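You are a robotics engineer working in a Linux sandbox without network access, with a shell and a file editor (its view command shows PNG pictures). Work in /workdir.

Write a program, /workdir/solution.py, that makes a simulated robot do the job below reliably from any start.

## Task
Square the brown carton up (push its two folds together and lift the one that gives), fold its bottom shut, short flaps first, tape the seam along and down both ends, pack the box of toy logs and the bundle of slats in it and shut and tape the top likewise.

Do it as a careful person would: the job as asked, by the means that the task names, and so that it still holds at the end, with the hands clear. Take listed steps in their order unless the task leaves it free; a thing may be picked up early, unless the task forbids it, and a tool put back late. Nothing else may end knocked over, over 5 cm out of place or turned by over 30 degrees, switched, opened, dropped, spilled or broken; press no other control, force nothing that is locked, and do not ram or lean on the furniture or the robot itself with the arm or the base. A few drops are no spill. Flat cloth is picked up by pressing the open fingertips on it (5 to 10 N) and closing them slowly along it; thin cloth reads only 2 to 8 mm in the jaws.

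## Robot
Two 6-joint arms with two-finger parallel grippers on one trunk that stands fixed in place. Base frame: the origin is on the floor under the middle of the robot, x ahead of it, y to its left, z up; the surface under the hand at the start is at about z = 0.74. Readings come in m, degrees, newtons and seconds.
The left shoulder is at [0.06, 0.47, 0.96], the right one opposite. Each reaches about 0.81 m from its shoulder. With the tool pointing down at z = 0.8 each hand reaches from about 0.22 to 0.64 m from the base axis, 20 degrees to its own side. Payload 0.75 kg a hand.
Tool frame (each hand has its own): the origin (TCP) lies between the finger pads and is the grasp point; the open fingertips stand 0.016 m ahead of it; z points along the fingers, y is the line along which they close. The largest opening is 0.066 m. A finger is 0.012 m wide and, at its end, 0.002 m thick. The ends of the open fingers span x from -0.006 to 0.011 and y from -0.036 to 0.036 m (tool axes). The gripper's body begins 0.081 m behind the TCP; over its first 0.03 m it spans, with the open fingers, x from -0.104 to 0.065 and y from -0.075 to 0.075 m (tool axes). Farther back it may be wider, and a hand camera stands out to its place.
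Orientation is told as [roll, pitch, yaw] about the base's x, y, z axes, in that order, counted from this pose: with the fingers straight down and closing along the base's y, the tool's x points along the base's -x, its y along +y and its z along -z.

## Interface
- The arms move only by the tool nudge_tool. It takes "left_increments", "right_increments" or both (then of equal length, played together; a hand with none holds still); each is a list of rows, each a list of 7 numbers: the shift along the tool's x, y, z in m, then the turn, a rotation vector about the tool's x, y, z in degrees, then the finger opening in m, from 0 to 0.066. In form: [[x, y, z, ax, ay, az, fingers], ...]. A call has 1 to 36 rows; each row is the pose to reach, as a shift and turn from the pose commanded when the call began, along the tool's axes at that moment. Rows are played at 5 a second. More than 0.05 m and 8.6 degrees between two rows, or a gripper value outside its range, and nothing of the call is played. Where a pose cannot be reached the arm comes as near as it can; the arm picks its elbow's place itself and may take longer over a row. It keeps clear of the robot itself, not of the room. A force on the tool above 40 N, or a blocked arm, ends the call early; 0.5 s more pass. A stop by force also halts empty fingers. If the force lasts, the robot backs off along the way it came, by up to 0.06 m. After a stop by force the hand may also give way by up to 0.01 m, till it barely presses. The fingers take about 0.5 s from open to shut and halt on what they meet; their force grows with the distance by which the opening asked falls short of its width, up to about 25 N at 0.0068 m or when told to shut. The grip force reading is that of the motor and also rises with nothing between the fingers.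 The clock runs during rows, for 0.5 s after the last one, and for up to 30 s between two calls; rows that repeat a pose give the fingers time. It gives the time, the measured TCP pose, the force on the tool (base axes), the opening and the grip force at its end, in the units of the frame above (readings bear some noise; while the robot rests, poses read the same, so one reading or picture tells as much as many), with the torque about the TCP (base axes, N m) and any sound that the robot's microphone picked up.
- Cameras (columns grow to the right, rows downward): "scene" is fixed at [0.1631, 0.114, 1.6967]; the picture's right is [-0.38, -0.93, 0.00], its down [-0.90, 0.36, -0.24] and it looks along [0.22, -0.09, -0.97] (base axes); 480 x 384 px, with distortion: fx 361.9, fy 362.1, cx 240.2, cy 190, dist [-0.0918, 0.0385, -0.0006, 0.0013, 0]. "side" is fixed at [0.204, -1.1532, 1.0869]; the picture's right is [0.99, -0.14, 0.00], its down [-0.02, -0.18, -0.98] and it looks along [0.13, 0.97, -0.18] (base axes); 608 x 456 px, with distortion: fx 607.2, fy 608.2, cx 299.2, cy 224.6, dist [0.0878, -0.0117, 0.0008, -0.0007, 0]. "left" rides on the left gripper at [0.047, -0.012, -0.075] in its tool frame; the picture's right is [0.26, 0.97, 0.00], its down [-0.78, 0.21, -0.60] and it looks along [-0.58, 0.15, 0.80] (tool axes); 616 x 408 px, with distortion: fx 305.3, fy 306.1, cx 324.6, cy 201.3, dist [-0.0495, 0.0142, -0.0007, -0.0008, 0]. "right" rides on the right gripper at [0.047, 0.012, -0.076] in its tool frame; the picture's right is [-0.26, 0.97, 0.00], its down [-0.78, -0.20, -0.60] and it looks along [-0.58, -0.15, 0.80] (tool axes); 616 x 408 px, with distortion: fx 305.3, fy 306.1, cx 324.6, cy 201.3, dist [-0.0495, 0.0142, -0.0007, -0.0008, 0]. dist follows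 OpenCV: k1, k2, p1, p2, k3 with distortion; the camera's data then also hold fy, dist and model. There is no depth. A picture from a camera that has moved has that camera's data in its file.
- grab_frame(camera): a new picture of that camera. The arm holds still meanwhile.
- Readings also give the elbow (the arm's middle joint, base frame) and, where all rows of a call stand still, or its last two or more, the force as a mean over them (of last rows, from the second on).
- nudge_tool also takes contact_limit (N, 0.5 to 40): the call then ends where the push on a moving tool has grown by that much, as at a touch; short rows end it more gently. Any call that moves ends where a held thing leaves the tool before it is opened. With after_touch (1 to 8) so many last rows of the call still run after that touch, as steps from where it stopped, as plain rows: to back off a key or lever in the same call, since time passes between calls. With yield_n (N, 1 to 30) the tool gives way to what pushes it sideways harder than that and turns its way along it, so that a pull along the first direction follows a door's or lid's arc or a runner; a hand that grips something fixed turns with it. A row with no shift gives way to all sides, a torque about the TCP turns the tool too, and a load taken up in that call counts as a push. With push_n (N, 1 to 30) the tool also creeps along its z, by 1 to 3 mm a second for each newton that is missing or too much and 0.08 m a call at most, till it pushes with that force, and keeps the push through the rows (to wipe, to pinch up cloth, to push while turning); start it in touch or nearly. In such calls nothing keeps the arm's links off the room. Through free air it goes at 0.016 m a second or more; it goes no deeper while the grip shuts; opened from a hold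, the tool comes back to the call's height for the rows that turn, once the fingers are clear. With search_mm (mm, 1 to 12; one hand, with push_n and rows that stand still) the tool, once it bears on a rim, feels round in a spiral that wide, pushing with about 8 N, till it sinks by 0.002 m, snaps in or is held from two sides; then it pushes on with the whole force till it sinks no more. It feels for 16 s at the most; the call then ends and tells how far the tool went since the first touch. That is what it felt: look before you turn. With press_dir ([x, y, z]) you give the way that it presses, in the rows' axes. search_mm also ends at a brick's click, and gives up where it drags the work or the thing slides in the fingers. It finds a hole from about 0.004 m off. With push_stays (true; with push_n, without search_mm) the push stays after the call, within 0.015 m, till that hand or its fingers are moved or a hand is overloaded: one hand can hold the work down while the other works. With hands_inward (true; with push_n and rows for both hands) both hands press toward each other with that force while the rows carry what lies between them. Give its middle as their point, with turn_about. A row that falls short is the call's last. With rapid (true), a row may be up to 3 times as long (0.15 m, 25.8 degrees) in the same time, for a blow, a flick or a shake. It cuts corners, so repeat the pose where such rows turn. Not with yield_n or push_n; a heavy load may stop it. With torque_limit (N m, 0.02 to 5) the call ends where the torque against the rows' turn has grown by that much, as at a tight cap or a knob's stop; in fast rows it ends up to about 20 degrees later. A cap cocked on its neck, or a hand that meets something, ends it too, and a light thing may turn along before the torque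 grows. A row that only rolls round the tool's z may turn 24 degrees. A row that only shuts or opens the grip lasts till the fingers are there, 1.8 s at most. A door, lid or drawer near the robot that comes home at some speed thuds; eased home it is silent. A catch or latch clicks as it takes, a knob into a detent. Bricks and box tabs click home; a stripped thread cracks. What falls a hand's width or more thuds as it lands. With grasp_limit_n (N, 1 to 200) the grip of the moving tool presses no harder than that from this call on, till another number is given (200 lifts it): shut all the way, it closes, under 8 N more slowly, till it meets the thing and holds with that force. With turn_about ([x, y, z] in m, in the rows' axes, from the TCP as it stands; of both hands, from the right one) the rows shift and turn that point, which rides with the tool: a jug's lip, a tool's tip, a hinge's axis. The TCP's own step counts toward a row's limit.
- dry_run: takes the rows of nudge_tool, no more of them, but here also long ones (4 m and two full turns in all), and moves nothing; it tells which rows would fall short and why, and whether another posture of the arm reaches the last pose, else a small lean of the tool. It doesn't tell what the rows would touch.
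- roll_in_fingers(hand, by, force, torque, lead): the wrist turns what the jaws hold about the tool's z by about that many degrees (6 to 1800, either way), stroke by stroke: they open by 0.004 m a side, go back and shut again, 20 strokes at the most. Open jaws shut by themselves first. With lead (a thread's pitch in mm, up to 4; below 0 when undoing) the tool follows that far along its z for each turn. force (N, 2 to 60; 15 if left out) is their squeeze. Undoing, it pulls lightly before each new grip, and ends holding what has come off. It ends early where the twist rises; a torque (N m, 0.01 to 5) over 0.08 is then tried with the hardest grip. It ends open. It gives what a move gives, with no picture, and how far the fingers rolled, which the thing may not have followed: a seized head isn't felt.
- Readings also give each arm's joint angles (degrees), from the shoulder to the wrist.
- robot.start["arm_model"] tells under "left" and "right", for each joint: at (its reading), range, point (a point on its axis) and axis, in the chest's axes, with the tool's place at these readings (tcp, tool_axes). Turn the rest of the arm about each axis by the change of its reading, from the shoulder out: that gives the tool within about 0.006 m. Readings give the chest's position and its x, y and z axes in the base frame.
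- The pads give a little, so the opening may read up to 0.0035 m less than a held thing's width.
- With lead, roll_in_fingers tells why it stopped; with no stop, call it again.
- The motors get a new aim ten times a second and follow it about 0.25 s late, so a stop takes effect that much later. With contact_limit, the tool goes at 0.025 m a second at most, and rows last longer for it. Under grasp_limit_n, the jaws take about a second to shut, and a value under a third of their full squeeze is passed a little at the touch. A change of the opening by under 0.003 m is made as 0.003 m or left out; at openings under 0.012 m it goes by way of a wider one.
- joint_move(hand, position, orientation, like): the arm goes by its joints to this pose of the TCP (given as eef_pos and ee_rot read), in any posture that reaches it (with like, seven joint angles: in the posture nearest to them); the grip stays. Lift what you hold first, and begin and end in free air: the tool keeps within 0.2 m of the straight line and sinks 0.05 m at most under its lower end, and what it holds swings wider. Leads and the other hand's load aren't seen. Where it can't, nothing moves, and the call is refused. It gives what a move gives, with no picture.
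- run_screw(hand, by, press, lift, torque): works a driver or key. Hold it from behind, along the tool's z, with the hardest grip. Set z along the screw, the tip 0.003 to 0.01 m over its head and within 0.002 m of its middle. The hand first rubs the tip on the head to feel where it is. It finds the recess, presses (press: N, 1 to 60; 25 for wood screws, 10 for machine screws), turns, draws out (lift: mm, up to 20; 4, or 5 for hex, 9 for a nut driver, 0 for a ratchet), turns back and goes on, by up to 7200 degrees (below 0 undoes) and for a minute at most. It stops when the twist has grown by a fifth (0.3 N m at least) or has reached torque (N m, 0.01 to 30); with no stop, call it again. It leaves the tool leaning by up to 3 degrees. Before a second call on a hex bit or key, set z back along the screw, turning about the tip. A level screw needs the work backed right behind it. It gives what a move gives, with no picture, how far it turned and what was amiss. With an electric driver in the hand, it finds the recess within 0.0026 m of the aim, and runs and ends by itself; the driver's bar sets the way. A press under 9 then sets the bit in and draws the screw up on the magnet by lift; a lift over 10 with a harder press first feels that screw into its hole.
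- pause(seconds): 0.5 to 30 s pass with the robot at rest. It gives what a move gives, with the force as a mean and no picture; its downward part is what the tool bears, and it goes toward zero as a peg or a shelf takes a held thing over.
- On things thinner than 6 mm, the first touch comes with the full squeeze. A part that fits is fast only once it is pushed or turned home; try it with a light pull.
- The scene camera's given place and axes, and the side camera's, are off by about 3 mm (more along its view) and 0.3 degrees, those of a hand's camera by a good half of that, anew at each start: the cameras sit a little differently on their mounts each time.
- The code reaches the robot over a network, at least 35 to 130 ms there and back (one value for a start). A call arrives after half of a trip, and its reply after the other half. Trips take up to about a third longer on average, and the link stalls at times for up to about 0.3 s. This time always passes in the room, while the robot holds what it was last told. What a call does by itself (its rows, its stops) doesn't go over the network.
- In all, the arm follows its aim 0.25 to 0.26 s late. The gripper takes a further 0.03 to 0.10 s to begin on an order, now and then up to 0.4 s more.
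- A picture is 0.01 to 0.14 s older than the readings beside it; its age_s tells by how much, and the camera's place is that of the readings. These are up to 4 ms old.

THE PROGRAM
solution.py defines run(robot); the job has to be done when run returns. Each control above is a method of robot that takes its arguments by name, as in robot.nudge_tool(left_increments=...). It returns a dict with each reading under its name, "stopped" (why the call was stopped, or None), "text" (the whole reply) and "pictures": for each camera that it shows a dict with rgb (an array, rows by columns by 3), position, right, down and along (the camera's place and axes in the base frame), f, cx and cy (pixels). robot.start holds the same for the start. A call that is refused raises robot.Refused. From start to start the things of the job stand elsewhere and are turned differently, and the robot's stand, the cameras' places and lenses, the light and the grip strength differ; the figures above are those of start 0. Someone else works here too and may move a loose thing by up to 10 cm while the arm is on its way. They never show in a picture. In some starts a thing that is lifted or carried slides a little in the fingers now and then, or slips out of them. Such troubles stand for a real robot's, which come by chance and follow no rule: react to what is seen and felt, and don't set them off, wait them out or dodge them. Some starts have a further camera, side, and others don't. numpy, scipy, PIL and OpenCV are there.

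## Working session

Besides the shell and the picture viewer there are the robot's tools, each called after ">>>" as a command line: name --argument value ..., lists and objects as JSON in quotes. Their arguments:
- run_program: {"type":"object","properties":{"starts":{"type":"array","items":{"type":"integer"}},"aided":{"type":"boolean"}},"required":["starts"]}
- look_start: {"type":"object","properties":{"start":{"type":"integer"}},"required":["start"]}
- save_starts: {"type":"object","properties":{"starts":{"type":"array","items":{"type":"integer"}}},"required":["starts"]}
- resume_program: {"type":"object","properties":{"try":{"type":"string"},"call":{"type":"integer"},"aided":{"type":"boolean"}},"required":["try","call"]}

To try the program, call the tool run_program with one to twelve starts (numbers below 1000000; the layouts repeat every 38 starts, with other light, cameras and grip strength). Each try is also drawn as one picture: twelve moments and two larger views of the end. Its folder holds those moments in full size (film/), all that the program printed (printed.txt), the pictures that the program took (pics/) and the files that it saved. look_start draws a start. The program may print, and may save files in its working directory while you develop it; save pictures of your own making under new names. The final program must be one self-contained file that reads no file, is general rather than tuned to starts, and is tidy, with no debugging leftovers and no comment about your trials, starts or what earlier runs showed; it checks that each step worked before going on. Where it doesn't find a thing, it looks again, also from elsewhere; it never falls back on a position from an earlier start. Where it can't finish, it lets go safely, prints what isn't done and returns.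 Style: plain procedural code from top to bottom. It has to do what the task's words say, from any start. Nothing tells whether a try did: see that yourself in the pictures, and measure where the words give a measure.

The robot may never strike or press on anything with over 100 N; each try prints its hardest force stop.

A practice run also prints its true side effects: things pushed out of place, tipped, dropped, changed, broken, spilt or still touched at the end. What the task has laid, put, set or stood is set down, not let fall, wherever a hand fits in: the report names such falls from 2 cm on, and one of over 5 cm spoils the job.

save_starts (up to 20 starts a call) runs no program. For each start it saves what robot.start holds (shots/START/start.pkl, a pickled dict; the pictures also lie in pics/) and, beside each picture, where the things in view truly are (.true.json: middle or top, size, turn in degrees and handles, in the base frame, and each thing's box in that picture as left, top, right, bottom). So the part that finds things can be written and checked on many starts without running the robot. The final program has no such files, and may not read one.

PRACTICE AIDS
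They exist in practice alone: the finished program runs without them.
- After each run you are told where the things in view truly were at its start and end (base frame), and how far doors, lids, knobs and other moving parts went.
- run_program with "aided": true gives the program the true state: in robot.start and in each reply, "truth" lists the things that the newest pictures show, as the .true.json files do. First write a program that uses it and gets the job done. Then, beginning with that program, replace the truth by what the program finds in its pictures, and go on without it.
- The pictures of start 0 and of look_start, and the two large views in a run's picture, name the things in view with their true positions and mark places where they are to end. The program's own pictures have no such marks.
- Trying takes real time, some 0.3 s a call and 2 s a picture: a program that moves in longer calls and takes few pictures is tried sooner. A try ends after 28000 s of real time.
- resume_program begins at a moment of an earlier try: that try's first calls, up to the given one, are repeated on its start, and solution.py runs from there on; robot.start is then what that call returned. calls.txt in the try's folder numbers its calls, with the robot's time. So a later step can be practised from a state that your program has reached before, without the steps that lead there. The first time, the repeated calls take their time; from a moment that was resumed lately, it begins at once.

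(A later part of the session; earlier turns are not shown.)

```bash
cd /workdir; sed -n 420,700p src/job.py
```

```text
    """Whether the right arm gets along the seam without stretching so far that it gives way."""
    path = taping_path(lid)
    return reaches("right", path, spare) and min(inverse("right", *pose, np.zeros(6))[2] for pose in path) > 31 + 3.5 * spare


def roll_tape(lid, *rows, step=0.005):
    """Takes the gun through rows as for gun_pose; tells in mm how far along and how high its roller has got."""
    S["heard"] = ""
    move(right=[gun_pose(lid, *row) for row in rows], step=step, swing=3)
    if S["width"]["right"] < GUN_WIDTH - 0.005:
        raise Unfinished("the tape gun is no longer held")
    point = where("right", S["gun"][1].T @ (ROLLER - S["gun"][0])) - lid[0]
    return 1000 * point @ level(lid[1]), 1000 * point[2]


def tape_end(lid, end, heights):
    """Presses the tape onto an end wall at these heights, each time till it takes or the handle pries the fingers apart."""
    wall = 126
    for height in heights:
        roll_tape(lid, at_end(lid, end, wall + 2, height))
        width = S["width"]["right"]
        for along in np.arange(wall - 5, 92, -2.5):
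            wall = end * roll_tape(lid, at_end(lid, end, along, height))[0]
            if "rip" in S["heard"] or wall - along > 11.5 or S["width"]["right"] > width + 0.0005:
                break
        roll_tape(lid, at_end(lid, end, wall + 2, height))
    return wall


def tape_seam(lid):
    """Lays tape up the right end, along the seam and down the left end, and cuts it there."""
    roll_aloft(*taping_path(lid))
    if not note_grip():
        raise Unfinished("the tape gun has slid in the fingers")
    roll_tape(lid, (-160, 10, -40), at_end(lid, -1, 145, -38), step=0.015)
    wall = tape_end(lid, -1, (-37, -21, -2))
    roll_tape(lid, (-wall - 2, 20, -55), (-112, 24, -30))
    for along in (-101, -94, -87, -80):
        if roll_tape(lid, (along - 8, 24, -10), (along, 20, -10), (along, -1, -10, 0, 0, -3))[1] > 6:
            break
    else:
        raise Unfinished("the roller finds no hold on the flaps")
    for along in (-70, -5):
        if roll_tape(lid, (along, -2, -10, 0, 0, -5))[0] < along - 12:
            raise Unfinished("the roller has got stuck")
    if "rip" not in S["heard"]:
        raise Unfinished("no tape is coming off the roll")
    move(left=[from_end("left", lid, 60, 0, 30), from_end("left", lid, 80, 30, 40, 0), side_hold(lid, 40)], step=0.012, swing=5)
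    move(left=side_hold(lid, -20), step=0.006)
    roll_tape(lid, (97, -2, -10, 0, 0, -6))
    roll_tape(lid, (108, 16, -5), (126, 12, 5), (130, 0, 30), at_end(lid, 1, 130, -8))
    wall = tape_end(lid, 1, (-5, -21, -35))
    roll_tape(lid, (wall, -38, 45), (wall - 8, -41, 28))
    roll_tape(lid, (135, -38, 22), (140, 50, 15), step=0.01)
    move(right=[gun_pose(lid, 60, 80, 0), gun_pose(lid, -170, 90, -20)], step=0.025)
    note_grip()
    move(left=[side_hold(lid, 40), from_end("left", lid, 170, 0, 120, 66, 50)], step=0.02)


def is_taped(lid, depth):
    """Whether tape runs along the whole seam and that many mm down both ends, as seen from close by."""
    views = list(survey())
    for h in HANDS:
        poses = (from_end(h, lid, along, 0, 10, 66, dip) for along, dip in ((215, 62), (200, 72), (185, 80), (175, 62), (165, 45)))
        path = first_reachable(h, ([shifted(pose, UP * 0.08), pose] for pose in poses), 2)
        jump(h, *path)
        move(**{h: path[1]})
        views.append(look(h))
        move(**{h: path[0]})
        if tape_contrast(views[-1], lid, [(-110 * SIDE[h], -down) for down in range(8, depth, 6)]).min() < 0.2:
            return False
    return taped_share(views, lid) > 0.95


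def close_side(top):
    """Folds the upper flaps shut, the short ones first, and tapes their seam."""
    box = seek_carton(top)
    lid = raised(box, TABLE + top / 1000)
    if looks_shut(survey()[2], lid) and is_taped(lid, 33 if S["strips"].count(top) < 3 else 15):
        return True
    if apart(box, S["work"], 0.02, 8) or box.wall < 76 or not (can_tape(lid, 3) and reaches("right", folding_path("right", lid), 3)):
        return slide(box, S["work"], top)
    note_thing(GUN, seek(GUN, find_thing, GUN))
    if box.flaps[:2].min() < 30:
        fold_short_flaps(lid, FOLD_DEPTH[top])
        fold_long_flaps(lid, FOLD_DEPTH[top])
    else:
        hold_flaps(lid)
    jump("right", LOOKOUTS[0]["right"])
    views = [look("scene"), look("right")]
    lid = raised(find_carton(views, top) or box, lid[0][2] + 0.002)
    if not looks_shut(views[1], lid):
        raise Unfinished("the long flaps aren't down")
    if not can_tape(lid, 1):
        raise Unfinished("the carton has drifted out of the tape gun's reach")
    take_gun()
    tape_seam(lid)
    S["strips"].append(top)
    lay_gun_down()


def put_gun_back():
    """Makes sure that the tape gun lies where it was taken from."""
    if S["gun_home"] and apart(note_thing(GUN, seek(GUN, find_thing, GUN)), S["gun_home"], 0.03, 15):
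        take_gun()
        return lay_gun_down()
    S["gun_home"] = None
    return True


def splay_flaps():
    """Bends the two long flaps outwards, so that a hand fits between them."""
    def pose(h, angle, radius=56, newtons=0):
        sin, cos = np.sin(np.radians(angle)), np.cos(np.radians(angle))
        return (*from_end(h, lid, 0, -SIDE[h] * (72 + radius * sin - 5 * cos), radius * cos + 4 * sin, 0, 56, TIP_END),
                -SIDE[h] * newtons * level(lid[1] - 90))
    box = seek_carton(UPRIGHT)
    if box.flaps[:2].max() < -8:
        return True
    if apart(box, S["packing"], 0.03, 12):
        return slide(box, S["packing"], UPRIGHT)
    lid = raised(box, TABLE + UPRIGHT / 1000)
    get_ready(lambda h: [from_end(h, lid, 150, -SIDE[h] * 50, 150, 0, 56), pose(h, -20, 110), pose(h, 45)])
    both(lambda h: [from_end(h, lid, 0, -SIDE[h] * 50, z, 0, 56, TIP_END) for z in (110, 54)], step=0.015)
    both(lambda h: [pose(h, 0), *(pose(h, angle, 56, 4) for angle in (15, 30, 47))], step=0.005)
    both(lambda h: [pose(h, angle) for angle in (25, -5)], step=0.01)
    both(lambda h: [from_end(h, lid, along, -SIDE[h] * 60, z, 0, 56, TIP_END) for along, z in ((0, 110), (190, 160))], step=0.02)


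def picking_path(name, thing, way_in):
    """The left hand's poses above one of the goods, in front of it and on it, or None where it can't get there."""
    options = []
    for heading in (thing[1], thing[1] + 180):
        hold = at(raised(thing, TABLE + SIZES[name][2] - 0.014)[0] + level(heading) * 0.004, aim(heading, 59), TIP_END)
        above = shifted(hold, UP * 0.18 - 0.05 * unit(hold[0] - shoulder("left")))
        path = [above, shifted(hold, -0.11 * hold[1][:, 2]), hold, shifted(hold, UP * 0.05), above]
        room = clearance(hand_points(path), name)
        if room > 0 and reaches("left", path + way_in):
            options.append((gap(hold, way_in[-1])[1] - 4000 * min(room, 0.02), path))
    return min(options, key=lambda option: option[0])[1] if options else None


def drag_goods(name, thing, way_in):
    """Draws one of the goods over the table with a fingertip, to where the left hand can take it."""
    def pose(point, height, newtons=0):
        return pressing(at(point + UP * height, aim(heading_of(point - shoulder("left")) - 18, 47), TIP_END, 0.0), newtons)

    def merit(goal):
        outline = np.array([spot(goal, along * SIZES[name][0], 0, -10) for along in range(-500, 501, 100)])
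        free = clearance(outline, name) > SIZES[name][1] / 2 + 0.005
        return 2 * free + (picking_path(name, goal, way_in) is not None) - np.linalg.norm(goal[0] - top[0])
    top = raised(thing, TABLE + SIZES[name][2])
    goals = [(np.array([x, y, top[0][2]]), thing[1]) for x in (0.36, 0.41, 0.46, 0.51) for y in (0.13, 0.17)]
    way = max((goal for goal in goals if apart(goal, top, 0.03, 90)), key=merit)[0] - top[0]
    start = top[0] - 0.007 * unit(way)
    end = start + unit(way) * min(np.linalg.norm(way), 0.12)
    above = pose(start - 0.05 * unit(start - shoulder("left")), 0.16)
    jump("left", above, pose(start, 0), pose(end, 0))
    move(left=pose(start, 0.02), step=0.02)
    move(left=[pose(start, 0, 5), pose(end, 0, 5)], step=0.006)
    move(left=pose(end, 0.2), step=0.02)


def pack(name, floor):
    """Takes one of the goods from the table and sets it down in the carton, on what lies there that many mm high."""
    box = seek_carton(UPRIGHT)
    if seen_inside(survey(), box, name):
        S["packed"].append(name)
        S["things"].pop(name)
        return True
    if apart(box, S["packing"], 0.03, 12):
        return slide(box, S["packing"], UPRIGHT)
    rest = floor + SIZES[name][2] * 1000 - 14
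    way_in = [from_end("left", box, along, 0, z, 0, 59, TIP_END) for along, z in
              ((110, 215), (30, 205), (-24, 140), (-24, rest + 25), (-24, rest))]
    S["things"]["carton"] = [(spot(box, 0, 0, height), turn(UP, box[1]), np.array(size))
                             for height, size in ((82, (0.22, 0.15, 0.164)), (145, (0.21, 0.185, 0.035)))]
    goods = {key: note_thing(key, seek(key, find_thing, key)) for key in SIZES if key not in S["packed"]}
    path = picking_path(name, goods[name], way_in)
    if path is None:
        return drag_goods(name, goods[name], way_in)
    jump("left", (*path[0], OPEN), *path, *way_in)
    move(left=path[1])
    seen = find_thing([look("left"), look("scene")], name)
    if seen is None or apart(seen, goods[name], 0.015, 8):
        raise Unfinished(f"the {name} has been moved")
    path = picking_path(name, seen, way_in) or path
    move(left=between(path[1], path[2], 0.6), step=0.02)
    move(left=path[2], step=0.008)
    move(left=[(*path[2], 0.0)] * 4)
    width = S["width"]["left"]
    S["way_back"] = path[::-1][:3]
    if width < SIZES[name][2] - 0.005:
        raise Unfinished(f"the fingers have missed the {name}")
    move(left=[*path[3:], *way_in[:2]], step=0.02, swing=6)
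    if not holds("left", width):
        raise Unfinished(f"the {name} has slipped")
    move(left=way_in[2:4], step=0.012, swing=3)
    move(left=shifted(way_in[-1], -UP * 0.003), step=0.006)
    S["way_back"], loose = None, min(width + 0.017, OPEN)
    move(left=[(*way_in[-1][:2], loose)] * 3 + [(*pose[:2], loose) for pose in way_in[-2::-1]], step=0.016, swing=4)


def get_bearings():
    """Calibrates arms and cameras and chooses the places for taping and packing, as near as the table's edge allows."""
    calibrate()
    note_casts(survey())
    far = ramp(table_front(survey()), 0.265, 0.3)
    S.update(work=partway(*TAPING_PLACES, far), packing=partway(*PACKING_PLACES, far), gun=GUN_HANGING, gun_home=None, strips=[],
             misses=0, alarms=0)
    return True


def lift_clear(h):
    """Draws a hand back and up, as far as the arm allows."""
    p, axes = S["cmd"][h]
    back = (p - 0.015 * axes[:, 2] * [1, 1, 0] + 0.015 * UP, axes)
    for height, pull in ((1.06, 0), (1.06, 0.05), (1.0, 0.05), (1.0, 0.1), (0.95, 0.1)):
        up = shifted(back, UP * max(height - back[0][2], 0) + pull * unit((shoulder(h) - p) * [1, 1, 0]))
        if follow(h, S["goal"][h], [S["cmd"][h], back, up]) is not None:
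            return move(**{h: [back, up]}, step=0.015)


def let_go():
    """After a trouble: puts back what the hands hold and takes them clear of the work."""
    for h in HANDS[::-1]:
        lift_clear(h)
    if S["load"]["right"] is not None and S["width"]["right"] > 0.01:
        jump("left", LOOKOUTS[0]["left"])
        lay_gun_down()
    if S["way_back"] and S["width"]["left"] > 0.01:
        jump("left", *S["way_back"])
        move(left=[*S["way_back"], *[(None, None, OPEN)] * 3, *S["way_back"][::-1]], step=0.012)
    S["load"]["right"] = S["way_back"] = None


def achieve(step, *args):
    """Repeats a step, which looks first and then acts, until it finds that there is nothing left to do."""
    for _ in range(12):
        try:
            if step(*args):
                return True
        except (Unfinished, S["robot"].Refused) as trouble:
            print(f"Trouble: {trouble}")
            for _ in range(3):
                try:
                    let_go()
                    break
                except (Unfinished, S["robot"].Refused) as trouble:
                    print(f"Trouble while letting go: {trouble}")
    return False


STEPS = (("calibrating", get_bearings),
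         ("squaring the carton up", square_up),
         ("shutting and taping its bottom", close_side, INVERTED),
         ("putting the tape gun down", put_gun_back),
         ("turning the carton over", turn_over),
         ("spreading its top flaps", splay_flaps),
         ("packing the toy logs", pack, LOGS, 8),
         ("packing the slats", pack, SLATS, 50),
         ("shutting and taping its top", close_side, UPRIGHT),
         ("putting the tape gun back", put_gun_back))


def run(robot):
    begin(robot)
    for k, (_, step, *args) in enumerate(STEPS):
        if not achieve(step, *args):
            print("Not done:", ", ".join(words for words, *_ in STEPS[k:]))
            return
    print("The carton is packed, shut and taped.")
```

```bash
cd /workdir; cat src/see.py; cat src/find.py
```

```text
LEAFLET_GUESS = np.array([0.68, -0.08, 0.87])
LEAFLET_AXES = np.array([-Y, unit([0.6, 0, 1]), unit([-1, 0, 0.6])]).T
LEAFLET_VIEWS = ((-25, -25, 148, 76, 83, -26), (50, -30, 150, -100, 30, 15), (39, 7, 150, -18, -52, 71),
                 (46, 11, 61, -8, 82, 15))
LOOKOUTS = ({"left": (np.array([0.36, 0.27, 1.18]), aim(-85, 87), OPEN), "right": (np.array([0.46, -0.39, 1.15]), aim(105, 82), OPEN)},
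            {"left": (np.array([0.42, 0.40, 1.12]), aim(-75, 84), OPEN), "right": (np.array([0.38, -0.55, 1.12]), aim(85, 88), OPEN)},
            {"left": (np.array([0.3, 0.14, 1.15]), aim(-25, 85), OPEN), "right": (np.array([0.28, -0.28, 1.18]), aim(10, 88), OPEN)})
ERROR_SPREAD = np.array(([1, 0.25, 0.3, 3, 1, 1.7] + [0.0017] * 3 + [0.17] * 3) * 2
                        + [0.003, 0.003, 0.005] + [0.3] * 3 + [0.1, 0.3, 0.3])


def arm_corners(h):
    """Points round the hand and round the forearm."""
    limbs = links(h, S["joints"][h] + S["offset"][h])[1]
    ends = shoulder(h) + np.cumsum([UPPER_ARM * limbs[0], FOREARM * limbs[1]], axis=0)
    return hand_points([S["at"][h]]), (ends[:, None] + 0.06 * np.vstack([np.eye(3), -np.eye(3)])).reshape(-1, 3)


def look(camera):
    """A new picture, freed of distortion, with the readings that its camera's place depends on."""
    picture = S["robot"].grab_frame(camera=camera)["pictures"][camera]
    lens = np.array([[picture["f"], 0, picture["cx"]], [0, picture["fy"], picture["cy"]], [0, 0, 1]])
    view = dict(camera=camera, lens=lens, rgb=cv2.undistort(picture["rgb"], lens, np.array(picture["dist"], float)),
                told=(np.array(picture["position"]), np.array([picture[k] for k in ("right", "down", "along")]).T),
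                arm=(S["read"].get(camera), S["joints"].get(camera)),
                robot=[corners for h in HANDS if h != camera for corners in arm_corners(h)])
    view["place"] = camera_place(view, S["offset"].get(camera), S["mount"][camera])
    return view


def camera_place(view, offset, mount):
    position, axes = view["told"]
    if view["camera"] in HANDS:
        read, joints = view["arm"]
        tool = true_pose(view["camera"], read, joints, offset)
        error = tool[1] @ read[1].T
        position, axes = tool[0] + error @ (position - read[0]), error @ axes
    return position + axes @ mount[:3], axes @ Rot.from_rotvec(mount[3:], degrees=True).as_matrix()


def project(view, points):
    d = (points - view["place"][0]) @ view["place"][1]
    return d[..., :2] / np.maximum(d[..., 2:], 0.005) * np.diag(view["lens"])[:2] + view["lens"][:2, 2]


def rectify(view, image, points):
    """What a picture shows at a grid of points."""
    return cv2.remap(image, project(view, points).astype(np.float32), None, cv2.INTER_LINEAR)


def leaflet_features(view):
    """Features of the print, found in a frontal view: their rays in the camera's axes, and their descriptors."""
    def on_leaflet(cells):
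        return LEAFLET_GUESS + (cells - [400, 300]) * [0.001, -0.001] @ LEAFLET_AXES[:, :2].T
    grey = cv2.cvtColor(view["rgb"], cv2.COLOR_RGB2GRAY)
    frontal = rectify(view, grey, on_leaflet(np.dstack(np.meshgrid(np.arange(800), np.arange(600)))))
    keys, descriptors = cv2.SIFT_create(contrastThreshold=0.03).detectAndCompute(frontal, None)
    cells = np.array([key.pt for key in keys]).reshape(-1, 2)
    rays = (on_leaflet(cells) - view["place"][0]) @ view["place"][1]
    return cells, rays / rays[:, 2:], descriptors


def shared_features(a, b):
    """The rays of the features that two views have in common, or None."""
    if min(len(a[0]), len(b[0])) < 20:
        return None
    pairs = np.array([(m.queryIdx, m.trainIdx) for m, n in cv2.BFMatcher().knnMatch(a[2], b[2], k=2)
                      if m.distance < 0.75 * n.distance])
    if len(pairs) < 20:
        return None
    good = cv2.findHomography(a[0][pairs[:, 0]], b[0][pairs[:, 1]], cv2.RANSAC, 2.0)[1].ravel() > 0
    return (a[1][pairs[good, 0]], b[1][pairs[good, 1]]) if good.sum() >= 20 else None


def fit_errors(views):
    """Finds the joints' offsets and the cameras' mounting errors that make all views of the leaflet agree."""
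    features = [leaflet_features(view) for view in views]
    shared = {(i, j): shared_features(features[i], features[j]) for i in range(len(views)) for j in range(i)}
    shared = {pair: rays for pair, rays in shared.items() if rays}
    if not shared:
        return False

    def unpack(x):
        e = x * ERROR_SPREAD
        normal = unit(LEAFLET_AXES @ [e[31], e[32], 1])
        return (dict(left=e[:6], right=e[12:18]), dict(left=e[6:12], right=e[18:24], scene=e[24:30]),
                (normal, normal @ LEAFLET_GUESS + e[30]))

    def misfits(x):
        offset, mount, (normal, distance) = unpack(x)
        places = [camera_place(view, offset.get(view["camera"]), mount[view["camera"]]) for view in views]
        out = []
        for pair, rays in shared.items():
            spots, blur = [], 0
            for k, ray in zip(pair, rays):
                ray = ray @ places[k][1].T
                depth = ((distance - normal @ places[k][0]) / (ray @ normal))[:, None]
                spots.append(places[k][0] + depth * ray)
                blur = blur + (depth / views[k]["lens"][0, 0]) ** 2
            out.append(((spots[0] - spots[1]) @ LEAFLET_AXES[:, :2] / np.sqrt(blur)).ravel())
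        return np.concatenate(out)

    x = np.zeros(len(ERROR_SPREAD))
    for tolerance in (100, 30, 10, 3, 1, 0.5, 0.5, 0.5):
        misfit = misfits(x)
        slopes = np.array([misfits(x + step) - misfit for step in np.eye(len(x)) * 1e-4]).T / 1e-4
        weighted = slopes.T / (1 + (misfit / tolerance) ** 2) / (4 * tolerance) ** 2
        x -= np.linalg.solve(weighted @ slopes + np.eye(len(x)), weighted @ misfit + x)
    offset, S["mount"], (normal, distance) = unpack(x)
    S["_cal"] = (np.median(np.abs(misfit)), {k: len(r[0]) for k, r in shared.items()}, x)
    for h in HANDS:
        set_offsets(h, offset[h])
    spots = []
    for (k, _), (rays, _) in shared.items():
        position, axes = camera_place(views[k], offset.get(views[k]["camera"]), S["mount"][views[k]["camera"]])
        rays = rays @ axes.T
        spots += list(position + rays * ((distance - normal @ position) / (rays @ normal))[:, None])
    across = unit(np.cross(UP, normal))
    axes = np.array([across, np.cross(normal, across), normal]).T
    middle = axes @ np.percentile(spots @ axes, [0.5, 99.5], axis=0).mean(axis=0)
    S["things"]["leaflet"] = [(middle - 0.05 * normal, axes, np.array([0.44, 0.33, 0.1]))]
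    used = [views[k]["camera"] for k in set(np.ravel(list(shared)))]
    return min(map(used.count, HANDS)) >= 3 and np.median(np.abs(misfit)) < 0.6


def calibrate():
    """Looks at the leaflet from several postures to learn how far the readings are off."""
    views = []
    for h in HANDS:
        move(**{h: (np.array([0.36, -0.42 * SIDE[h], 1.12]), aim(0, 80))}, step=0.04, swing=8)
    for nod in (0, 6):
        views.append(look("scene"))
        for h in HANDS:
            for q in LEAFLET_VIEWS:
                if swing_to(h, np.add(q, [0, 0, 0, 0, nod, 0.0])):
                    views.append(look(h))
            jump(h, LOOKOUTS[0][h])
        if fit_errors(views):
            return
    raise Unfinished("the cameras don't show the leaflet well enough to calibrate the arms")


def survey(lookout=LOOKOUTS[0]):
    """Pictures from all cameras, with the hands clear of the work."""
    for h in HANDS:
        if gap(S["cmd"][h], lookout[h])[0] > 0.002:
            jump(h, lookout[h])
        if gap(S["cmd"][h], S["at"][h])[0] > 0.007:
            swing_to(h, S["goal"][h])
    S["views"] = S["views"] or [look(camera) for camera in CAMERAS]
    return S["views"]


TABLE = 0.74
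TABLE_CELLS = np.dstack([*np.meshgrid(np.linspace(0.15, 0.8, 131), np.linspace(-0.62, 0.38, 201), indexing="ij"),
                         np.full((131, 201), TABLE)])
MATERIALS = ("card", "red", "green", "paper")
LOGS, SLATS, GUN = "box of toy logs", "bundle of slats", "tape gun"
SIZES = {LOGS: (0.125, 0.052, 0.042), SLATS: (0.15, 0.032, 0.03)}
INVERTED, UPRIGHT = 162, 92
FLAP_ANGLES = ((0, 0, 0), (-16, -16, 0), (0, 0, 55), (16, 16, 87), (50, 50, 87), (90, 90, 90))
Carton = namedtuple("Carton", "point heading wall flaps parts")


def ramp(x, low, high):
    return np.clip((x - low) / (high - low), 0, 1)


def tints(rgb):
    """How warm, how green and how bright each pixel is."""
    smooth = cv2.GaussianBlur(rgb.astype(np.float32), (0, 0), 0.6)
    r, g, b = np.moveaxis(np.log(smooth + 4), -1, 0)
    return r - b, g - (r + b) / 2, smooth.max(axis=-1)


def note_casts(views):
    """Learns from the blue table how each camera tinges its pictures."""
    for view in views:
        warm, green, bright = (rectify(view, image, TABLE_CELLS[34:80, 20:160]) for image in tints(view["rgb"]))
        plain = (bright > 0.35 * np.percentile(bright, 95)) & (np.abs(green) < 0.12)
        plain &= warm < np.percentile(warm[plain], 20) + 0.1
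        S["cast"][view["camera"]] = np.median(warm[plain]), np.median(green[plain])


def materials(view):
    """How much each pixel looks like the table and like each of the materials, from 0 to 1."""
    if "materials" not in view:
        warm, green, bright = tints(view["rgb"])
        warm, green = warm - S["cast"][view["camera"]][0], green - S["cast"][view["camera"]][1]
        view["materials"] = dict(table=ramp(warm, 0.28, 0.1) * ramp(np.abs(green), 0.16, 0.08) * ramp(bright, 25, 45),
                                 card=ramp(warm, 0.4, 0.62) * ramp(green, -0.1, -0.02) * ramp(bright, 18, 30),
                                 paper=ramp(warm, 0.15, 0.3) * ramp(green, -0.1, -0.02) * ramp(bright, 50, 80),
                                 red=ramp(warm, 0.35, 0.6) * ramp(green, -0.06, -0.16) * ramp(bright, 14, 24),
                                 green=ramp(warm, 0.6, 0.4) * ramp(green, 0.12, 0.24) * ramp(bright, 14, 24))
        for corners in view["robot"]:
            cv2.fillConvexPoly(view["materials"]["table"], cv2.convexHull(project(view, corners).astype(np.int32)), 0)
    return view["materials"]


def evidence(view, material):
    """How much each pixel speaks for or against a part of that material covering it; the rarer red counts for more."""
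    if material not in view:
        shares = materials(view)
        others = sum(shares[name] for name in MATERIALS[:3] if name != material)
        votes = 1.15 * shares[material] - 0.85 * shares["table"] - 0.35 * np.minimum(others, 1) - 0.15
        view[material] = votes * (2.5 if material == "red" else 1)
    return view[material]


def block(xs, ys, zs):
    return np.array([(x, y, z) for x in xs for y in ys for z in zs]) / 1000


def drum(x, y, radius, zs):
    return np.array([(x, y, z) + radius * level(angle) for angle in range(0, 360, 18) for z in zs]) / 1000


def placed(parts, point, axes):
    return [(material, point + corners @ axes.T) for material, corners in parts]


def on_table(parts, x, y, heading):
    return placed(parts, np.array([x, y, TABLE]), turn(UP, heading))


# A thing is a list of convex parts (material, corners), given in its own axes.
GUN_PARTS = [("red", block((-61, 66), (-12, 10), (-17, 17))), ("card", drum(132, 24, 55, (-24, 24))),
             ("red", drum(132, 24, 37, (23, 25))),
             ("card", np.array([(x, y, z) for x, y in ((180, 51), (240, -29)) for z in (-24, 24)]) / 1000)]
PARTS = {LOGS: [("green", block((-62.5, 62.5), (-26, 26), (0, 42)))],
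         SLATS: [(material, block(xs, (-16, 16), (0, 30)))
                 for material, xs in (("red", (-75, -25)), ("paper", (-25, 25)), ("red", (25, 75)))],
         GUN: placed(GUN_PARTS, UP * 0.029, np.eye(3))}
# The boxes (middle, turn, size) that the hands stay clear of.
BOUNDS = {**{name: [((0, 0, 0), 0, size)] for name, size in SIZES.items()},
          GUN: [((0.01, 0, -0.005), 0, (0.142, 0.024, 0.048)), ((0.164, -0.015, 0), 0, (0.168, 0.066, 0.058)),
                *(((0.132, 0.024, 0), by, (0.106, 0.044, 0.052)) for by in range(0, 180, 45))]}


def tube_parts(wall):
    """The carton on its side, its short walls risen to that angle."""
    cos, sin, _ = level(wall)
    half, lean, height = 105 + 3 * sin, 140 * cos, 8 + 138 * sin
    ring = [(half, 2), (half - lean, height), (-half - lean, height), (-half, 2)]
    return [("card", np.array([(x, y, z) for x, z in (ring[k - 1], ring[k]) for y in (-115.5, 115.5)]) / 1000)
            for k in range(4)]


def carton_parts(top, wall, front, back, ends):
    """The carton on end, its walls that high, its upper flaps turned in by these angles."""
    short = 73 * level(wall)
    ring = [108 * X + short, -108 * X + short, -108 * X - short, 108 * X - short]
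    parts = [np.array(ring) + 4 * UP] if top == UPRIGHT else []
    for a, b, angle in zip(ring, ring[1:] + ring[:1], (front, ends, back, ends)):
        flap = 71 * (level(angle)[0] * UP + level(angle)[1] * unit(np.cross(UP, b - a)))
        parts += [np.array([a, b, a + top * UP, b + top * UP]), np.array([a, b, a + flap, b + flap]) + top * UP]
    return [("card", corners / 1000) for corners in parts]


def silhouette(view, parts):
    """The materials that the parts would show, numbered from 1, in a window of the picture; and that window."""
    pixels = [project(view, corners) for _, corners in parts]
    size = np.array(view["rgb"].shape[1::-1])
    low = np.clip(np.concatenate(pixels).min(axis=0) - 12, 0, size - 1).astype(int)
    high = np.clip(np.concatenate(pixels).max(axis=0) + 12, low + 1, size).astype(int)
    picture = np.zeros((high - low)[::-1], np.uint8)
    for k in np.argsort([-np.linalg.norm(corners.mean(axis=0) - view["place"][0]) for _, corners in parts]):
        hull = cv2.convexHull(((pixels[k] - low) * 16).astype(np.int32))
        cv2.fillConvexPoly(picture, hull, 1 + MATERIALS.index(parts[k][0]), shift=4)
    return picture, np.s_[low[1]:high[1], low[0]:high[0]]


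def search(views, parts, headings, near=None):
    """The few places on the table (x, y, heading), near a point if one is given, where all of the parts get most votes."""
    rng, planes, probes, best = np.random.default_rng(0), {}, [], []
    for material, corners in parts:
        points = rng.dirichlet(np.full(len(corners), 2 / len(corners)), 60 // len(parts)) @ corners
        probes.append([(point[:2], (material, round(point[2] / 0.02) * 0.02)) for point in points])
    for material, z in {key for part in probes for _, key in part}:
        planes[material, z] = sum(rectify(view, evidence(view, material), TABLE_CELLS + UP * z) for view in views)
    too_far = near is not None and np.linalg.norm(TABLE_CELLS - near, axis=-1) > 0.125
    for heading in headings:
        to_cells = turn(UP, heading)[:2, :2] / 0.005
        votes = [np.mean([np.roll(planes[key], -np.round(to_cells @ xy).astype(int), (0, 1)) for xy, key in part], axis=0)
                 for part in probes]
        votes = np.mean(votes, axis=0) + np.min(votes, axis=0) - 100 * too_far
        best.append((votes.max(), *TABLE_CELLS.reshape(-1, 3)[votes.argmax(), :2], heading))
    return [row[1:] for row in sorted(best, reverse=True)[:5]]


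def match(views, parts):
    """How much the pictures speak for the parts being there."""
    total = 0
    for view in views:
        picture, window = silhouette(view, parts)
        total += sum(evidence(view, material)[window][picture == 1 + MATERIALS.index(material)].sum() for material in dict(parts))
    return total


def fit(views, build, starts, steps, spread):
    """The values for which the parts that build makes of them match the pictures best, sought from the best starts."""
    def cost(x, start):
        return 20 * np.sum((x * steps / spread) ** 2) - match(views, build(*(start + x * steps)))
    results, steps = [], np.array(steps, float)
    for start in sorted(np.array(starts, float), key=lambda start: cost(0, start))[:3]:
        x = np.zeros(len(start))
        for size in (1, -0.4):
            simplex = x + np.vstack([0 * x, size * np.eye(len(x))])
            x = minimize(cost, x, (start,), "Nelder-Mead", options=dict(initial_simplex=simplex, xatol=0.04, fatol=20)).x
        results.append((cost(x, start), start + x * steps))
    return min(results, key=lambda result: result[0])[1]


def borne_out(views, parts):
    """Whether one camera at least shows the parts in their colours, with no bare table on them and no more of them beside."""
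    rows = []
    for view in views:
        picture, window = silhouette(view, parts)
        shares = {name: share[window] for name, share in materials(view).items()}
        own = min(shares[name][picture == 1 + MATERIALS.index(name)].sum() / (np.sum(picture == 1 + MATERIALS.index(name)) + 20)
                  for name in dict(parts))
        rim = (cv2.dilate(picture, np.ones((15, 15))) > 0) & (cv2.dilate(picture, np.ones((7, 7))) == 0)
        rows.append([(picture > 0).sum(), own, shares["table"][picture > 0].sum(), rim.sum(), shares[parts[0][0]][rim].sum()])
    area, own, bare, rim, beside = np.transpose(rows)
    S["_agree"] = np.array(rows)
    return own.max() > 0.6 and bare.sum() < 0.1 * area.sum() and beside.sum() < 0.2 * rim.sum()


def locate(views, parts, headings, last=None):
    """Where on the table (x, y, heading) a thing of known shape is most likely to be, near its last place if that is given."""
    starts = search(views, parts, headings, last and last[0]) + ([(*last[0][:2], last[1])] if last else [])
    return fit(views, lambda *place: on_table(parts, *place), starts, [0.008, 0.008, 5], np.inf)


def find_thing(views, name):
    """The middle of one of the goods or of the gun's handle and its heading, or None."""
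    for last in [S["places"][name], None] if name in S["places"] else [None]:
        x, y, heading = locate(views, PARTS[name], range(-90, 270 if name == GUN else 90, 10), last)
        if borne_out(views, on_table(PARTS[name], x, y, heading)):
            return np.array([x, y, TABLE + (0.029 if name == GUN else SIZES[name][2] / 2)]), heading


def find_carton(views, top=None):
    """The carton as it lies on its side or, given the height of its walls, as it stands; or None."""
    def parts(*form):
        return carton_parts(top, *form) if top else tube_parts(*form)

    def build(x, y, heading, *form):
        return on_table(parts(*form), x, y, heading)
    forms = [(88, *angles) for angles in FLAP_ANGLES] if top else [(2,), (30,), (60,), (85,)]
    steps, spread = ([0.01, 0.01, 5, 6, 8, 8, 8], [1, 1, 360, 6, 4, 4, 4]) if top else ([0.01, 0.01, 5, 8], [1, 1, 360, 20])
    headings = range(40, 220 if top else 141, 10)
    values = fit(views, build, [(*place, *form) for form in forms for place in search(views, parts(*form), headings)], steps, spread)
    if top:
        values = fit(views, build, [(*values[:3], *form) for form in forms], steps, spread)
    if borne_out(views, build(*values)):
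        return Carton(np.array([*values[:2], TABLE]), values[2], values[3], values[4:], parts(*values[3:]))


def find_lying(views, box):
    """The carton if it lies on a long wall rather than stands on end, else None."""
    shapes = [[("card", block((-110, 110), (-half, half), (0, height)))] for half, height in ((82, 149), (75, 163))]
    places = [locate(views, parts, [box[1]], box) for parts in shapes]
    lying, standing = (match(views, on_table(parts, *place)) for parts, place in zip(shapes, places))
    S["_agree"] = lying - standing
    if lying > standing - 600:
        return Carton(np.array([*places[0][:2], TABLE]), places[0][2], 90, None, shapes[0])


def seek(what, find, *args):
    """Looks for a thing from the usual posture and, if need be, from others."""
    for lookout in LOOKOUTS:
        found = find(survey(lookout), *args)
        if found is not None:
            return found
    raise Unfinished(f"the {what} isn't to be seen as it should be")


def seek_carton(top=None):
    S["carton"] = seek("carton", find_carton, top)
    return S["carton"]


def note_thing(name, found):
    """Keeps the place of a thing and boxes round it, for the hands to stay clear of."""
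    point, axes = found[0], turn(UP, found[1])
    S["places"][name] = found
    S["things"][name] = [(point + axes @ middle, axes @ turn(UP, by), np.array(size)) for middle, by, size in BOUNDS[name]]
    return found


def table_front(views):
    """Where the table begins, ahead of the robot."""
    blue = np.median([rectify(view, materials(view)["table"], TABLE_CELLS[:50, 20:160]) for view in views], axis=0).mean(axis=1)
    rise = np.convolve(np.pad(blue, 4, "edge"), np.repeat([1, 0, -1], [4, 1, 4]), "valid")
    return TABLE_CELLS[rise.argmax(), 0, 0]


def seen_inside(views, box, name):
    """Whether the colour of one of the goods shows through the mouth of the carton."""
    material, areas = PARTS[name][0][0], []
    mouth = on_table([(material, block((-92, 92), (-58, 58), (UPRIGHT + 60,)))], *box[0][:2], box[1])
    for view in views:
        picture, window = silhouette(view, mouth)
        pixel = np.linalg.norm(view["place"][0] - box[0] - UP * 0.05) / view["lens"][0, 0]
        areas.append(materials(view)[material][window][picture > 0].sum() * pixel ** 2)
    S["_agree"] = np.array(areas)
    return max(areas) > 0.025 ** 2


def looks_shut(view, lid):
    """Whether the long flaps meet, so that the dark inside doesn't show between them."""
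    points = np.array([[spot(lid, along, across, 2) for across in range(-56, 57, 4)] for along in range(-28, 29, 7)])
    bright = np.median(rectify(view, tints(view["rgb"])[2], points), axis=0)
    S["_agree"] = np.sort(bright[6:-6])[2] / np.percentile([*bright[:6], *bright[-6:]], 30)
    return np.sort(bright[6:-6])[2] > 0.8 * np.percentile([*bright[:6], *bright[-6:]], 30)


def tape_contrast(view, lid, places):
    """How much warmer the line of the seam looks than the card beside it, at these (along, height) places."""
    points = np.array([[spot(lid, along, across, height) for across in (-44, -38, -32, -14, -7, 0, 7, 14, 32, 38, 44)]
                       for along, height in places])
    near, middle, far = (np.median(part, axis=1) for part in np.split(rectify(view, tints(view["rgb"])[0], points), [3, 8], axis=1))
    return np.median([middle - near, middle - far, 0 * middle], axis=0)


def taped_share(views, lid):
    """Along how much of the seam one of the pictures shows tape."""
    seam = [(along, 2) for along in range(-99, 100, 9)]
    return np.mean(np.abs([tape_contrast(view, lid, seam) for view in views]).max(axis=0) > 0.15)
```

```bash
cd /workdir; cat src/dev.py; cat tools/build.py; cat exp/m0.py; cat tools/rip.py; cat tools/le2.py
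```

```text
import json as _js, pickle as _pk, base64 as _b64, copy as _copy, traceback as _tb, time as _time
np.set_printoptions(precision=4, suppress=True, linewidth=200)
_LOG = []
_OUT = open('log.txt', 'w')
def print(*a, end='\n'):
    if isinstance(S.get('robot'), _Proxy): S['robot']._flush()
    _w(*a)
def _w(*a):
    _OUT.write(' '.join(map(str, a)) + '\n'); _OUT.flush()
say = print
TRUTH = {}
def mm(v): return np.round(np.asarray(v) * 1000).astype(int)
class _Proxy:
    def __init__(s, robot, n0):
        s._r = robot; s._n = n0; s.start = robot.start; s.Refused = robot.Refused; s._pend = None; s._last = None
        s._truth(robot.start)
    def _truth(s, r):
        if 'truth' in r:
            TRUTH['_new'] = sorted(set([t['name'] for t in r['truth']] + (TRUTH.get('_new', []) if s._last == 'grab_frame' else [])))
            for t in r['truth']: TRUTH[t['name']] = t
    def _snap(s):
        if _LOG: _LOG[-1]['S'] = _copy.deepcopy({k: (None if k == 'views' else v) for k, v in S.items() if k != 'robot' and not k.startswith('_')}); _LOG[-1]['S'].pop('carton', 0)
    def _flush(s):
        if s._pend is None: return
        n, name, kw, r = s._pend; s._pend = None
        o = f"#{n} t{r['time_s']:.0f}"
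        for h in HANDS:
            if h + '_increments' in kw or kw.get('hand') == h or name == 'pause':
                p = S['at'][h][0]
                o += f" | {h[0]} {mm(p)} e{mm(p-S['cmd'][h][0])} a{gap(S['at'][h],S['cmd'][h])[1]:.1f} F{np.round(r[h+'_ft_force']).astype(int)} w{r[h+'_gripper_width']*1000:.1f}"
        known = ('time_s', 'left_', 'right_', 'chest', 'left joints', 'right joints', 'stops so far')
        ex = [l for l in r['text'].split('\n') if not l.startswith(known)]
        _w(o.replace('  ', ' ').replace('[ ', '['), *ex)
    def __getattr__(s, name):
        def f(**kw):
            s._snap(); s._flush()
            s._n += 1
            try: r = getattr(s._r, name)(**kw)
            except s.Refused as e:
                _w(f'#{s._n} REFUSED {name} {e}'); raise
            s._truth(r); s._last = name
            for c, pc in r.get('pictures', {}).items():
                cv2.imwrite(f'p{s._n:04d}_{c}.png', pc['rgb'][..., ::-1], [cv2.IMWRITE_PNG_COMPRESSION, 1])
                _js.dump({k: (np.asarray(v).tolist()) for k, v in pc.items() if k != 'rgb'}, open(f'p{s._n:04d}_{c}.json', 'w'))
            _LOG.append(dict(n=s._n, name=name, kw=kw, reply={k: v for k, v in r.items() if k not in ('pictures',)}))
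            if 'time_s' in r: s._pend = (s._n, name, kw, r)
            return r
        return f
_run = run
def experiment(robot): _run(robot)
def run(robot):
    px = _Proxy(robot, _RESUME[0] if _RESUME else 0)
    try:
        if _RESUME:
            S.update(_pk.loads(_b64.b64decode(_RESUME[1]))); S['robot'] = px
        experiment(px)
    except Exception:
        px._flush(); _w(_tb.format_exc())
    finally:
        px._snap(); px._flush()
        _pk.dump(_LOG, open('log.pkl', 'wb'))
def ang():
    o=''
    for n in sorted(TRUTH['_new'],key=lambda n:n.split()[-2:][::-1]):
        if n.endswith('flap') or n.endswith('left wall'): o+=' '+''.join(w[0] for w in n.split()[2:4])+'=%.0f'%TRUTH[n]['now']
    return o
def tr(tag=''):
    if not TRUTH: return say(tag)
    o=tag+ang()
    for k,v in ((' lt=-0',''),(' rt=-0',''),(' lt=0',''),(' rt=0',''),(' ft=0',''),(' bt=0',''),(' ft=-0',''),(' bt=-0',''),(' lb=90',''),(' rb=90',''),(' fb=90',''),(' bb=90','')): o=o.replace(k,v)
    c=true_carton()
    if c: o+=f" | C{mm(c[0])} y{c[1]:.0f}"
    say(o+others())
def true_carton():
    N=TRUTH.get('_new',[]); g=lambda n,k='centre':np.array(TRUTH[n][k],float)
    if 'brown carton' in N and 'brown carton back wall' in N:
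        c=(g('brown carton')+g('brown carton back wall'))/2
        ax=[g(n,'axis') for n in N if n.endswith('flap') and ('front' in n or 'back' in n)]
        if ax: return c,heading_of(ax[0])%180
    if 'brown carton left wall' in N and 'brown carton right wall' in N:
        a,b=g('brown carton left wall'),g('brown carton right wall'); return (a+b)/2,heading_of(a-b)%180
_WAS={}
def others():
    o=''
    for n in ('box of toy logs','bundle of slats','red tape gun','carton leaflet'):
        if n in TRUTH:
            t=TRUTH[n]; v=np.array([*mm(t['centre']),t['yaw'],t['tilt']]).astype(int)
            if n not in _WAS or np.abs(v-_WAS[n]).max()>3: o+=f' {n.split()[-1]}{v}'; _WAS[n]=v
    return o
def _ag():
    A=S.get('_agree'); return ' '.join('%d/%d/%d'%(100*r[1],100*r[2]/max(r[0],1),100*r[4]/max(r[3],1)) for r in A)
_look=look
def look(camera):
    S['mount'].setdefault(camera,np.zeros(6)); v=_look(camera); v['n']=S['robot']._n; return v
def _pics(views): return 'pics %d-%d'%(views[0]['n'],views[-1]['n'])
_find_carton=find_carton
def find_carton(views,top=None):
    t0=_time.process_time(); c=_find_carton(views,top); o=f"  FIND carton{top or 0} {_pics(views)} [{_ag()}] {_time.process_time()-t0:.1f}s -> "
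    if c is None: o+='None'
    else:
        o+=f"{mm(c[0][:2])} y{c[1]:.0f} w{c.wall:.0f} f{np.round(c.flaps).astype(int)}"
        if TRUTH:
            t=true_carton() if top else (np.array(TRUTH['brown carton']['centre']),TRUTH['brown carton']['yaw'])
            if t: o+=f" err{mm(c[0]-t[0])[:2]} {wrap(c[1]-t[1],180):.1f}"
    tr(o+' ||'); return c
_find_thing=find_thing
def find_thing(views,name):
    c=_find_thing(views,name); o=f"  FIND {name.split()[-1]} {_pics(views)} [{_ag()}] -> "
    if c is None: o+='None'
    else:
        o+=f"{mm(c[0][:2])} y{c[1]:.0f}"
        t=TRUTH.get('red tape gun' if name==GUN else name)
        if t: o+=f" err{mm(c[0]-(t['handles'][0] if name==GUN else t['centre']))[:2]} {wrap(c[1]-t['yaw'],180):.1f}"
    say(o+others()); return c
_seen_inside=seen_inside
def seen_inside(views,box,name):
    r=_seen_inside(views,box,name); say(f"  INSIDE {name.split()[-1]} {_pics(views)} {np.round(np.sqrt(S['_agree'])*1000)} {r}"); return r
_find_lying=find_lying
def find_lying(views,box):
    r=_find_lying(views,box); say('  LYING %.0f'%S['_agree'],r is not None); return r
_looks_shut=looks_shut
def looks_shut(view,lid):
    r=_looks_shut(view,lid); say('  SHUT %.2f'%S['_agree'],view['n'],r); return r
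_taped_share=taped_share
def taped_share(views,lid):
    r=_taped_share(views,lid); say('  TAPED share %.2f'%r,_pics(views)); return r
_is_taped=is_taped
def is_taped(lid,depth):
    say('-- is_taped'); r=_is_taped(lid,depth); say('  IS_TAPED',r); return r
_tape_contrast=tape_contrast
def tape_contrast(view,lid,places):
    r=_tape_contrast(view,lid,places)
    if len(places)<10: say(f"  CLOSEUP {round((lid[0][2]-TABLE)*1000)} {view['camera']} {view['n']}",np.round(r,2))
    return r
_apart=apart
def apart(a,b,d,an):
    if abs(d/0.015-round(d/0.015))<1e-6 and an==7*S['alarms']: say('  READY',mm(a[0]-b[0])[:2],round(wrap(a[1]-b[1],180),1))
    return _apart(a,b,d,an)
_feel_table=feel_table
def feel_table(flat):
    r=_feel_table(flat); say('  TABLE',{h:round(v*1000,1) for h,v in r.items()}); return r
_note_grip=note_grip
def note_grip():
    ok=_note_grip(); g,Rg=S['gun']; E=Rot.from_matrix(Rg@GUN_HANGING[1].T).as_rotvec(degrees=True); o=f"  GRIP pic {S['robot']._n} {mm(g)} {np.round(E,1)}"
    if 'red tape gun' in TRUTH.get('_new',[]):
        t=TRUTH['red tape gun']; p,Rt=S['at']['right']; R=Rt@Rg.T; hp=np.array(t['handles'][0])
        d=R.T@(np.array(t['centre'])-hp); pry=heading_of(d)-10.8; piv=np.degrees(np.arctan2(d[2],d[0])); G=R@turn(UP,pry)@turn(Y,-piv)
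        o+=f" true: pry {pry:.1f} piv {piv:.1f} roller err {mm(R.T@(p+R@(ROLLER-g)-hp-G@ROLLER))}"
    tr(o); return ok
_get_bearings=get_bearings
def _logged(f):
    def g(*a):
        say('==',f.__name__,*[x for x in a if isinstance(x,(int,str))]); r=f(*a)
        if f is _get_bearings: say('cal %.2f'%S['_cal'][0],len(S['_cal'][1]),'work',mm(S['work'][0]),*(np.round(S['offset'][h],1) for h in HANDS))
        return r
    return g
STEPS=tuple((w,_logged(f),*a) for w,f,*a in STEPS)
def _sub(name):
    f=globals()[name]
    def g(*a,**k):
        say('--',name); return f(*a,**k)
    globals()[name]=g
for _n in 'drag_flat open_tube carry slide fold_short_flaps fold_long_flaps hold_flaps take_gun tape_seam lay_gun_down drag_goods let_go'.split(): _sub(_n)
CLOSEUPS=False
_roll_tape=roll_tape
def roll_tape(lid,*rows,**k):
    r=_roll_tape(lid,*rows,**k); R=S['at']['right'][1]@S['gun'][1].T; p=S['at']['right'][0]+R@(ROLLER-S['gun'][0])-lid[0]
    h=S['heard']; o=roller(true_lid(UPRIGHT if S['packed'] else INVERTED) or lid) if TAPEPICS else 'read %s'%mm([p@level(lid[1]),p@level(lid[1]-90),p[2]])
    say('>>',*np.round(rows[-1]).astype(int),'|',h,'|',o); return r
TAPEPICS=False
_lay=lay_gun_down
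def lay_gun_down():
    _lay()
    if CLOSEUPS: closeups()
def closeups():
    top=UPRIGHT if S['packed'] else INVERTED
    box=find_carton(survey(),top)
    if box is None: return
    lid=raised(box,TABLE+top/1000)
    for h in HANDS:
        for row in ((215,0,10,66,62),(200,0,10,66,72),(190,0,20,66,80),(180,0,20,66,86)):
            p=from_end(h,lid,*row); path=[shifted(p,UP*0.08),p]
            if reaches(h,path,2) and clearance(hand_points(path),'carton')>-0.03:
                try:
                    jump(h,*path); move(**{h:p}); look(h); say(f"  CLOSEUP {top} {h} {S['robot']._n}"); move(**{h:path[0]})
                except Unfinished as e: say('closeup',e)
                break
def roller(lid,cam='scene'):
    """true roller position in the lid's axes"""
    cam and look(cam); t=TRUTH['red tape gun']; hp=np.array(t['handles'][0]); R=S['at']['right'][1]@S['gun'][1].T
    d=R.T@(np.array(t['centre'])-hp); pry=heading_of(d)-10.8; piv=np.degrees(np.arctan2(d[2],d[0]))
    G=R@turn(UP,pry)@turn(Y,-piv); c,yaw=lid; f=lambda p:mm([(p-c)@level(yaw),(p-c)@level(yaw-90),(p-c)[2]])
    lean=np.degrees(np.arctan2(-G[:,0]@level(yaw),-G[2,0]))
    return f"roller {f(hp+G@ROLLER)} read {f(S['at']['right'][0]+R@(ROLLER-S['gun'][0]))} lean {lean:.0f} pry {pry:.0f} piv {piv:.0f}"
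def true_lid(top):
    c=true_carton(); return (np.array([c[0][0],c[0][1],TABLE+top/1000+0.002]),c[1]) if c else None
def stepper(lid,top):
    def go(*rows,pic=True,step=0.005):
        S['heard']=''; move(right=[gun_pose(lid,*r) for r in rows],step=step,swing=3); h=S['heard']; o=''
        if pic:
            look('scene'); t=true_lid(top); o=roller(t or lid,None)+(' L%s'%mm((t[0]-lid[0])@turn(UP,lid[1]))[:2] if t else '')
        say('>>',*np.round(rows[-1]).astype(int),'|',h,'|',o); return h
    return go
def rd(lid):
    R=S['at']['right'][1]@S['gun'][1].T; p=S['at']['right'][0]+R@(ROLLER-S['gun'][0])-lid[0]; return p@level(lid[1])*1000
import sys,pickle,base64,glob,os
# build.py exp.py [try call]
src=''.join(open(f).read() for f in open('src/parts').read().split())
res='None'
if len(sys.argv)>2:
    d=glob.glob(f'runs/{int(sys.argv[2]):03d}_*')[0] if sys.argv[2].isdigit() else 'runs/'+sys.argv[2]
    L=pickle.load(open(d+'/log.pkl','rb'))
    n=int(sys.argv[3]) if len(sys.argv)>3 else L[-1]['n']
    e=[x for x in L if x['n']==n][0]
    res=repr((n,base64.b64encode(pickle.dumps(e['S'])).decode()))
    open('.resume','w').write(os.path.basename(d)[:3])
    print('resume',os.path.basename(d),n)
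open('solution.py','w').write(src+f'_RESUME={res}\n'+open('src/dev.py').read()+open(sys.argv[1]).read())
compile(open('solution.py').read(),'solution.py','exec')

import glob,re,sys
for d in sorted(glob.glob('runs/*'),key=lambda d:(d[5:8],int(d.split('start')[1]))):
    if int(d[5:8])<int(sys.argv[1]): continue
    try: L=open(d+'/log.txt').read().split('\n')
    except: continue
    top=None; o=None
    for i,l in enumerate(L):
        if l.startswith('== close_side'): top=l.split()[-1]
        if l.startswith('-- tape_seam'): o=''; ph=''
        if o is not None and l.startswith('>>'):
            r=[int(x) for x in l[2:].split('|')[0].split()]; h=l.split('|')[1]
            p='R%d'%r[1] if r[0]<-90 and r[2]<-50 else 'L%d'%r[1] if r[2]>60 else '%d'%r[0]
            if p!=ph: o+=' '+p+':'; ph=p
            o+='*' if 'rip' in h else '.' 
            o+=''.join(w[0].upper() for w in re.findall('[a-z]+',h) if w!='rip')
        if o is not None and (l.startswith('Trouble') or 'IS_TAPED' in l or l.startswith('  SHUT') and 'False' in l):
            print(d[5:].replace('_start','/'),top,re.sub(r'\.{3,}','…',o),l.strip()[:30].replace('IS_TAPED','')); o=None
import glob,re,sys
for d in sorted(sum((glob.glob(f'/workdir/runs/{int(a):03d}*') for a in sys.argv[1:]),[])):
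    T=open(d+'/log.txt').read().split('\n')
    for i,l in enumerate(T):
        if l.startswith('== close_side'): top=l.split()[-1]
        if l.startswith('>> -5 -2 -10'):
            j=i+2; m=re.search(r'l \[(.*?)\] e\[(.*?)\] a\S+ F\[(.*?)\]',T[j])
            if not m: continue
            o=f"{d.split('/')[-1][:3]}/{d.split('start')[1]} {top} hold e{m[2].split()[-1]} F{m[3].split()[-1]} |"; ph=None
            for k in range(j,min(j+120,len(T))):
                if T[k].startswith('>>'):
                    r=[int(x) for x in T[k][2:].split('|')[0].split()]
                    if r[2]>60 and r[1]!=-8:
                        if r[1]!=ph: o+=' /'; ph=r[1]
                        rd=re.search(r'read \[(.*?)\]',T[k])[1].split(); o+=f" {rd[0]}+{int(rd[0])-r[0]}"+('*' if 'rip' in T[k] else '')
                    elif ph: break
            g=[x for x in T[:i] if 'GRIP' in x][-1]; g2=[x for x in T[i:] if 'GRIP' in x][:1]
            o=re.sub(r'(/|\|) ((\d+\+[-0-2]\d? )+)',lambda m:m[1]+' ',o)
            print(o[:175],re.search(r'err (\[.*?\])',g)[1] if 'err' in g else '')
```

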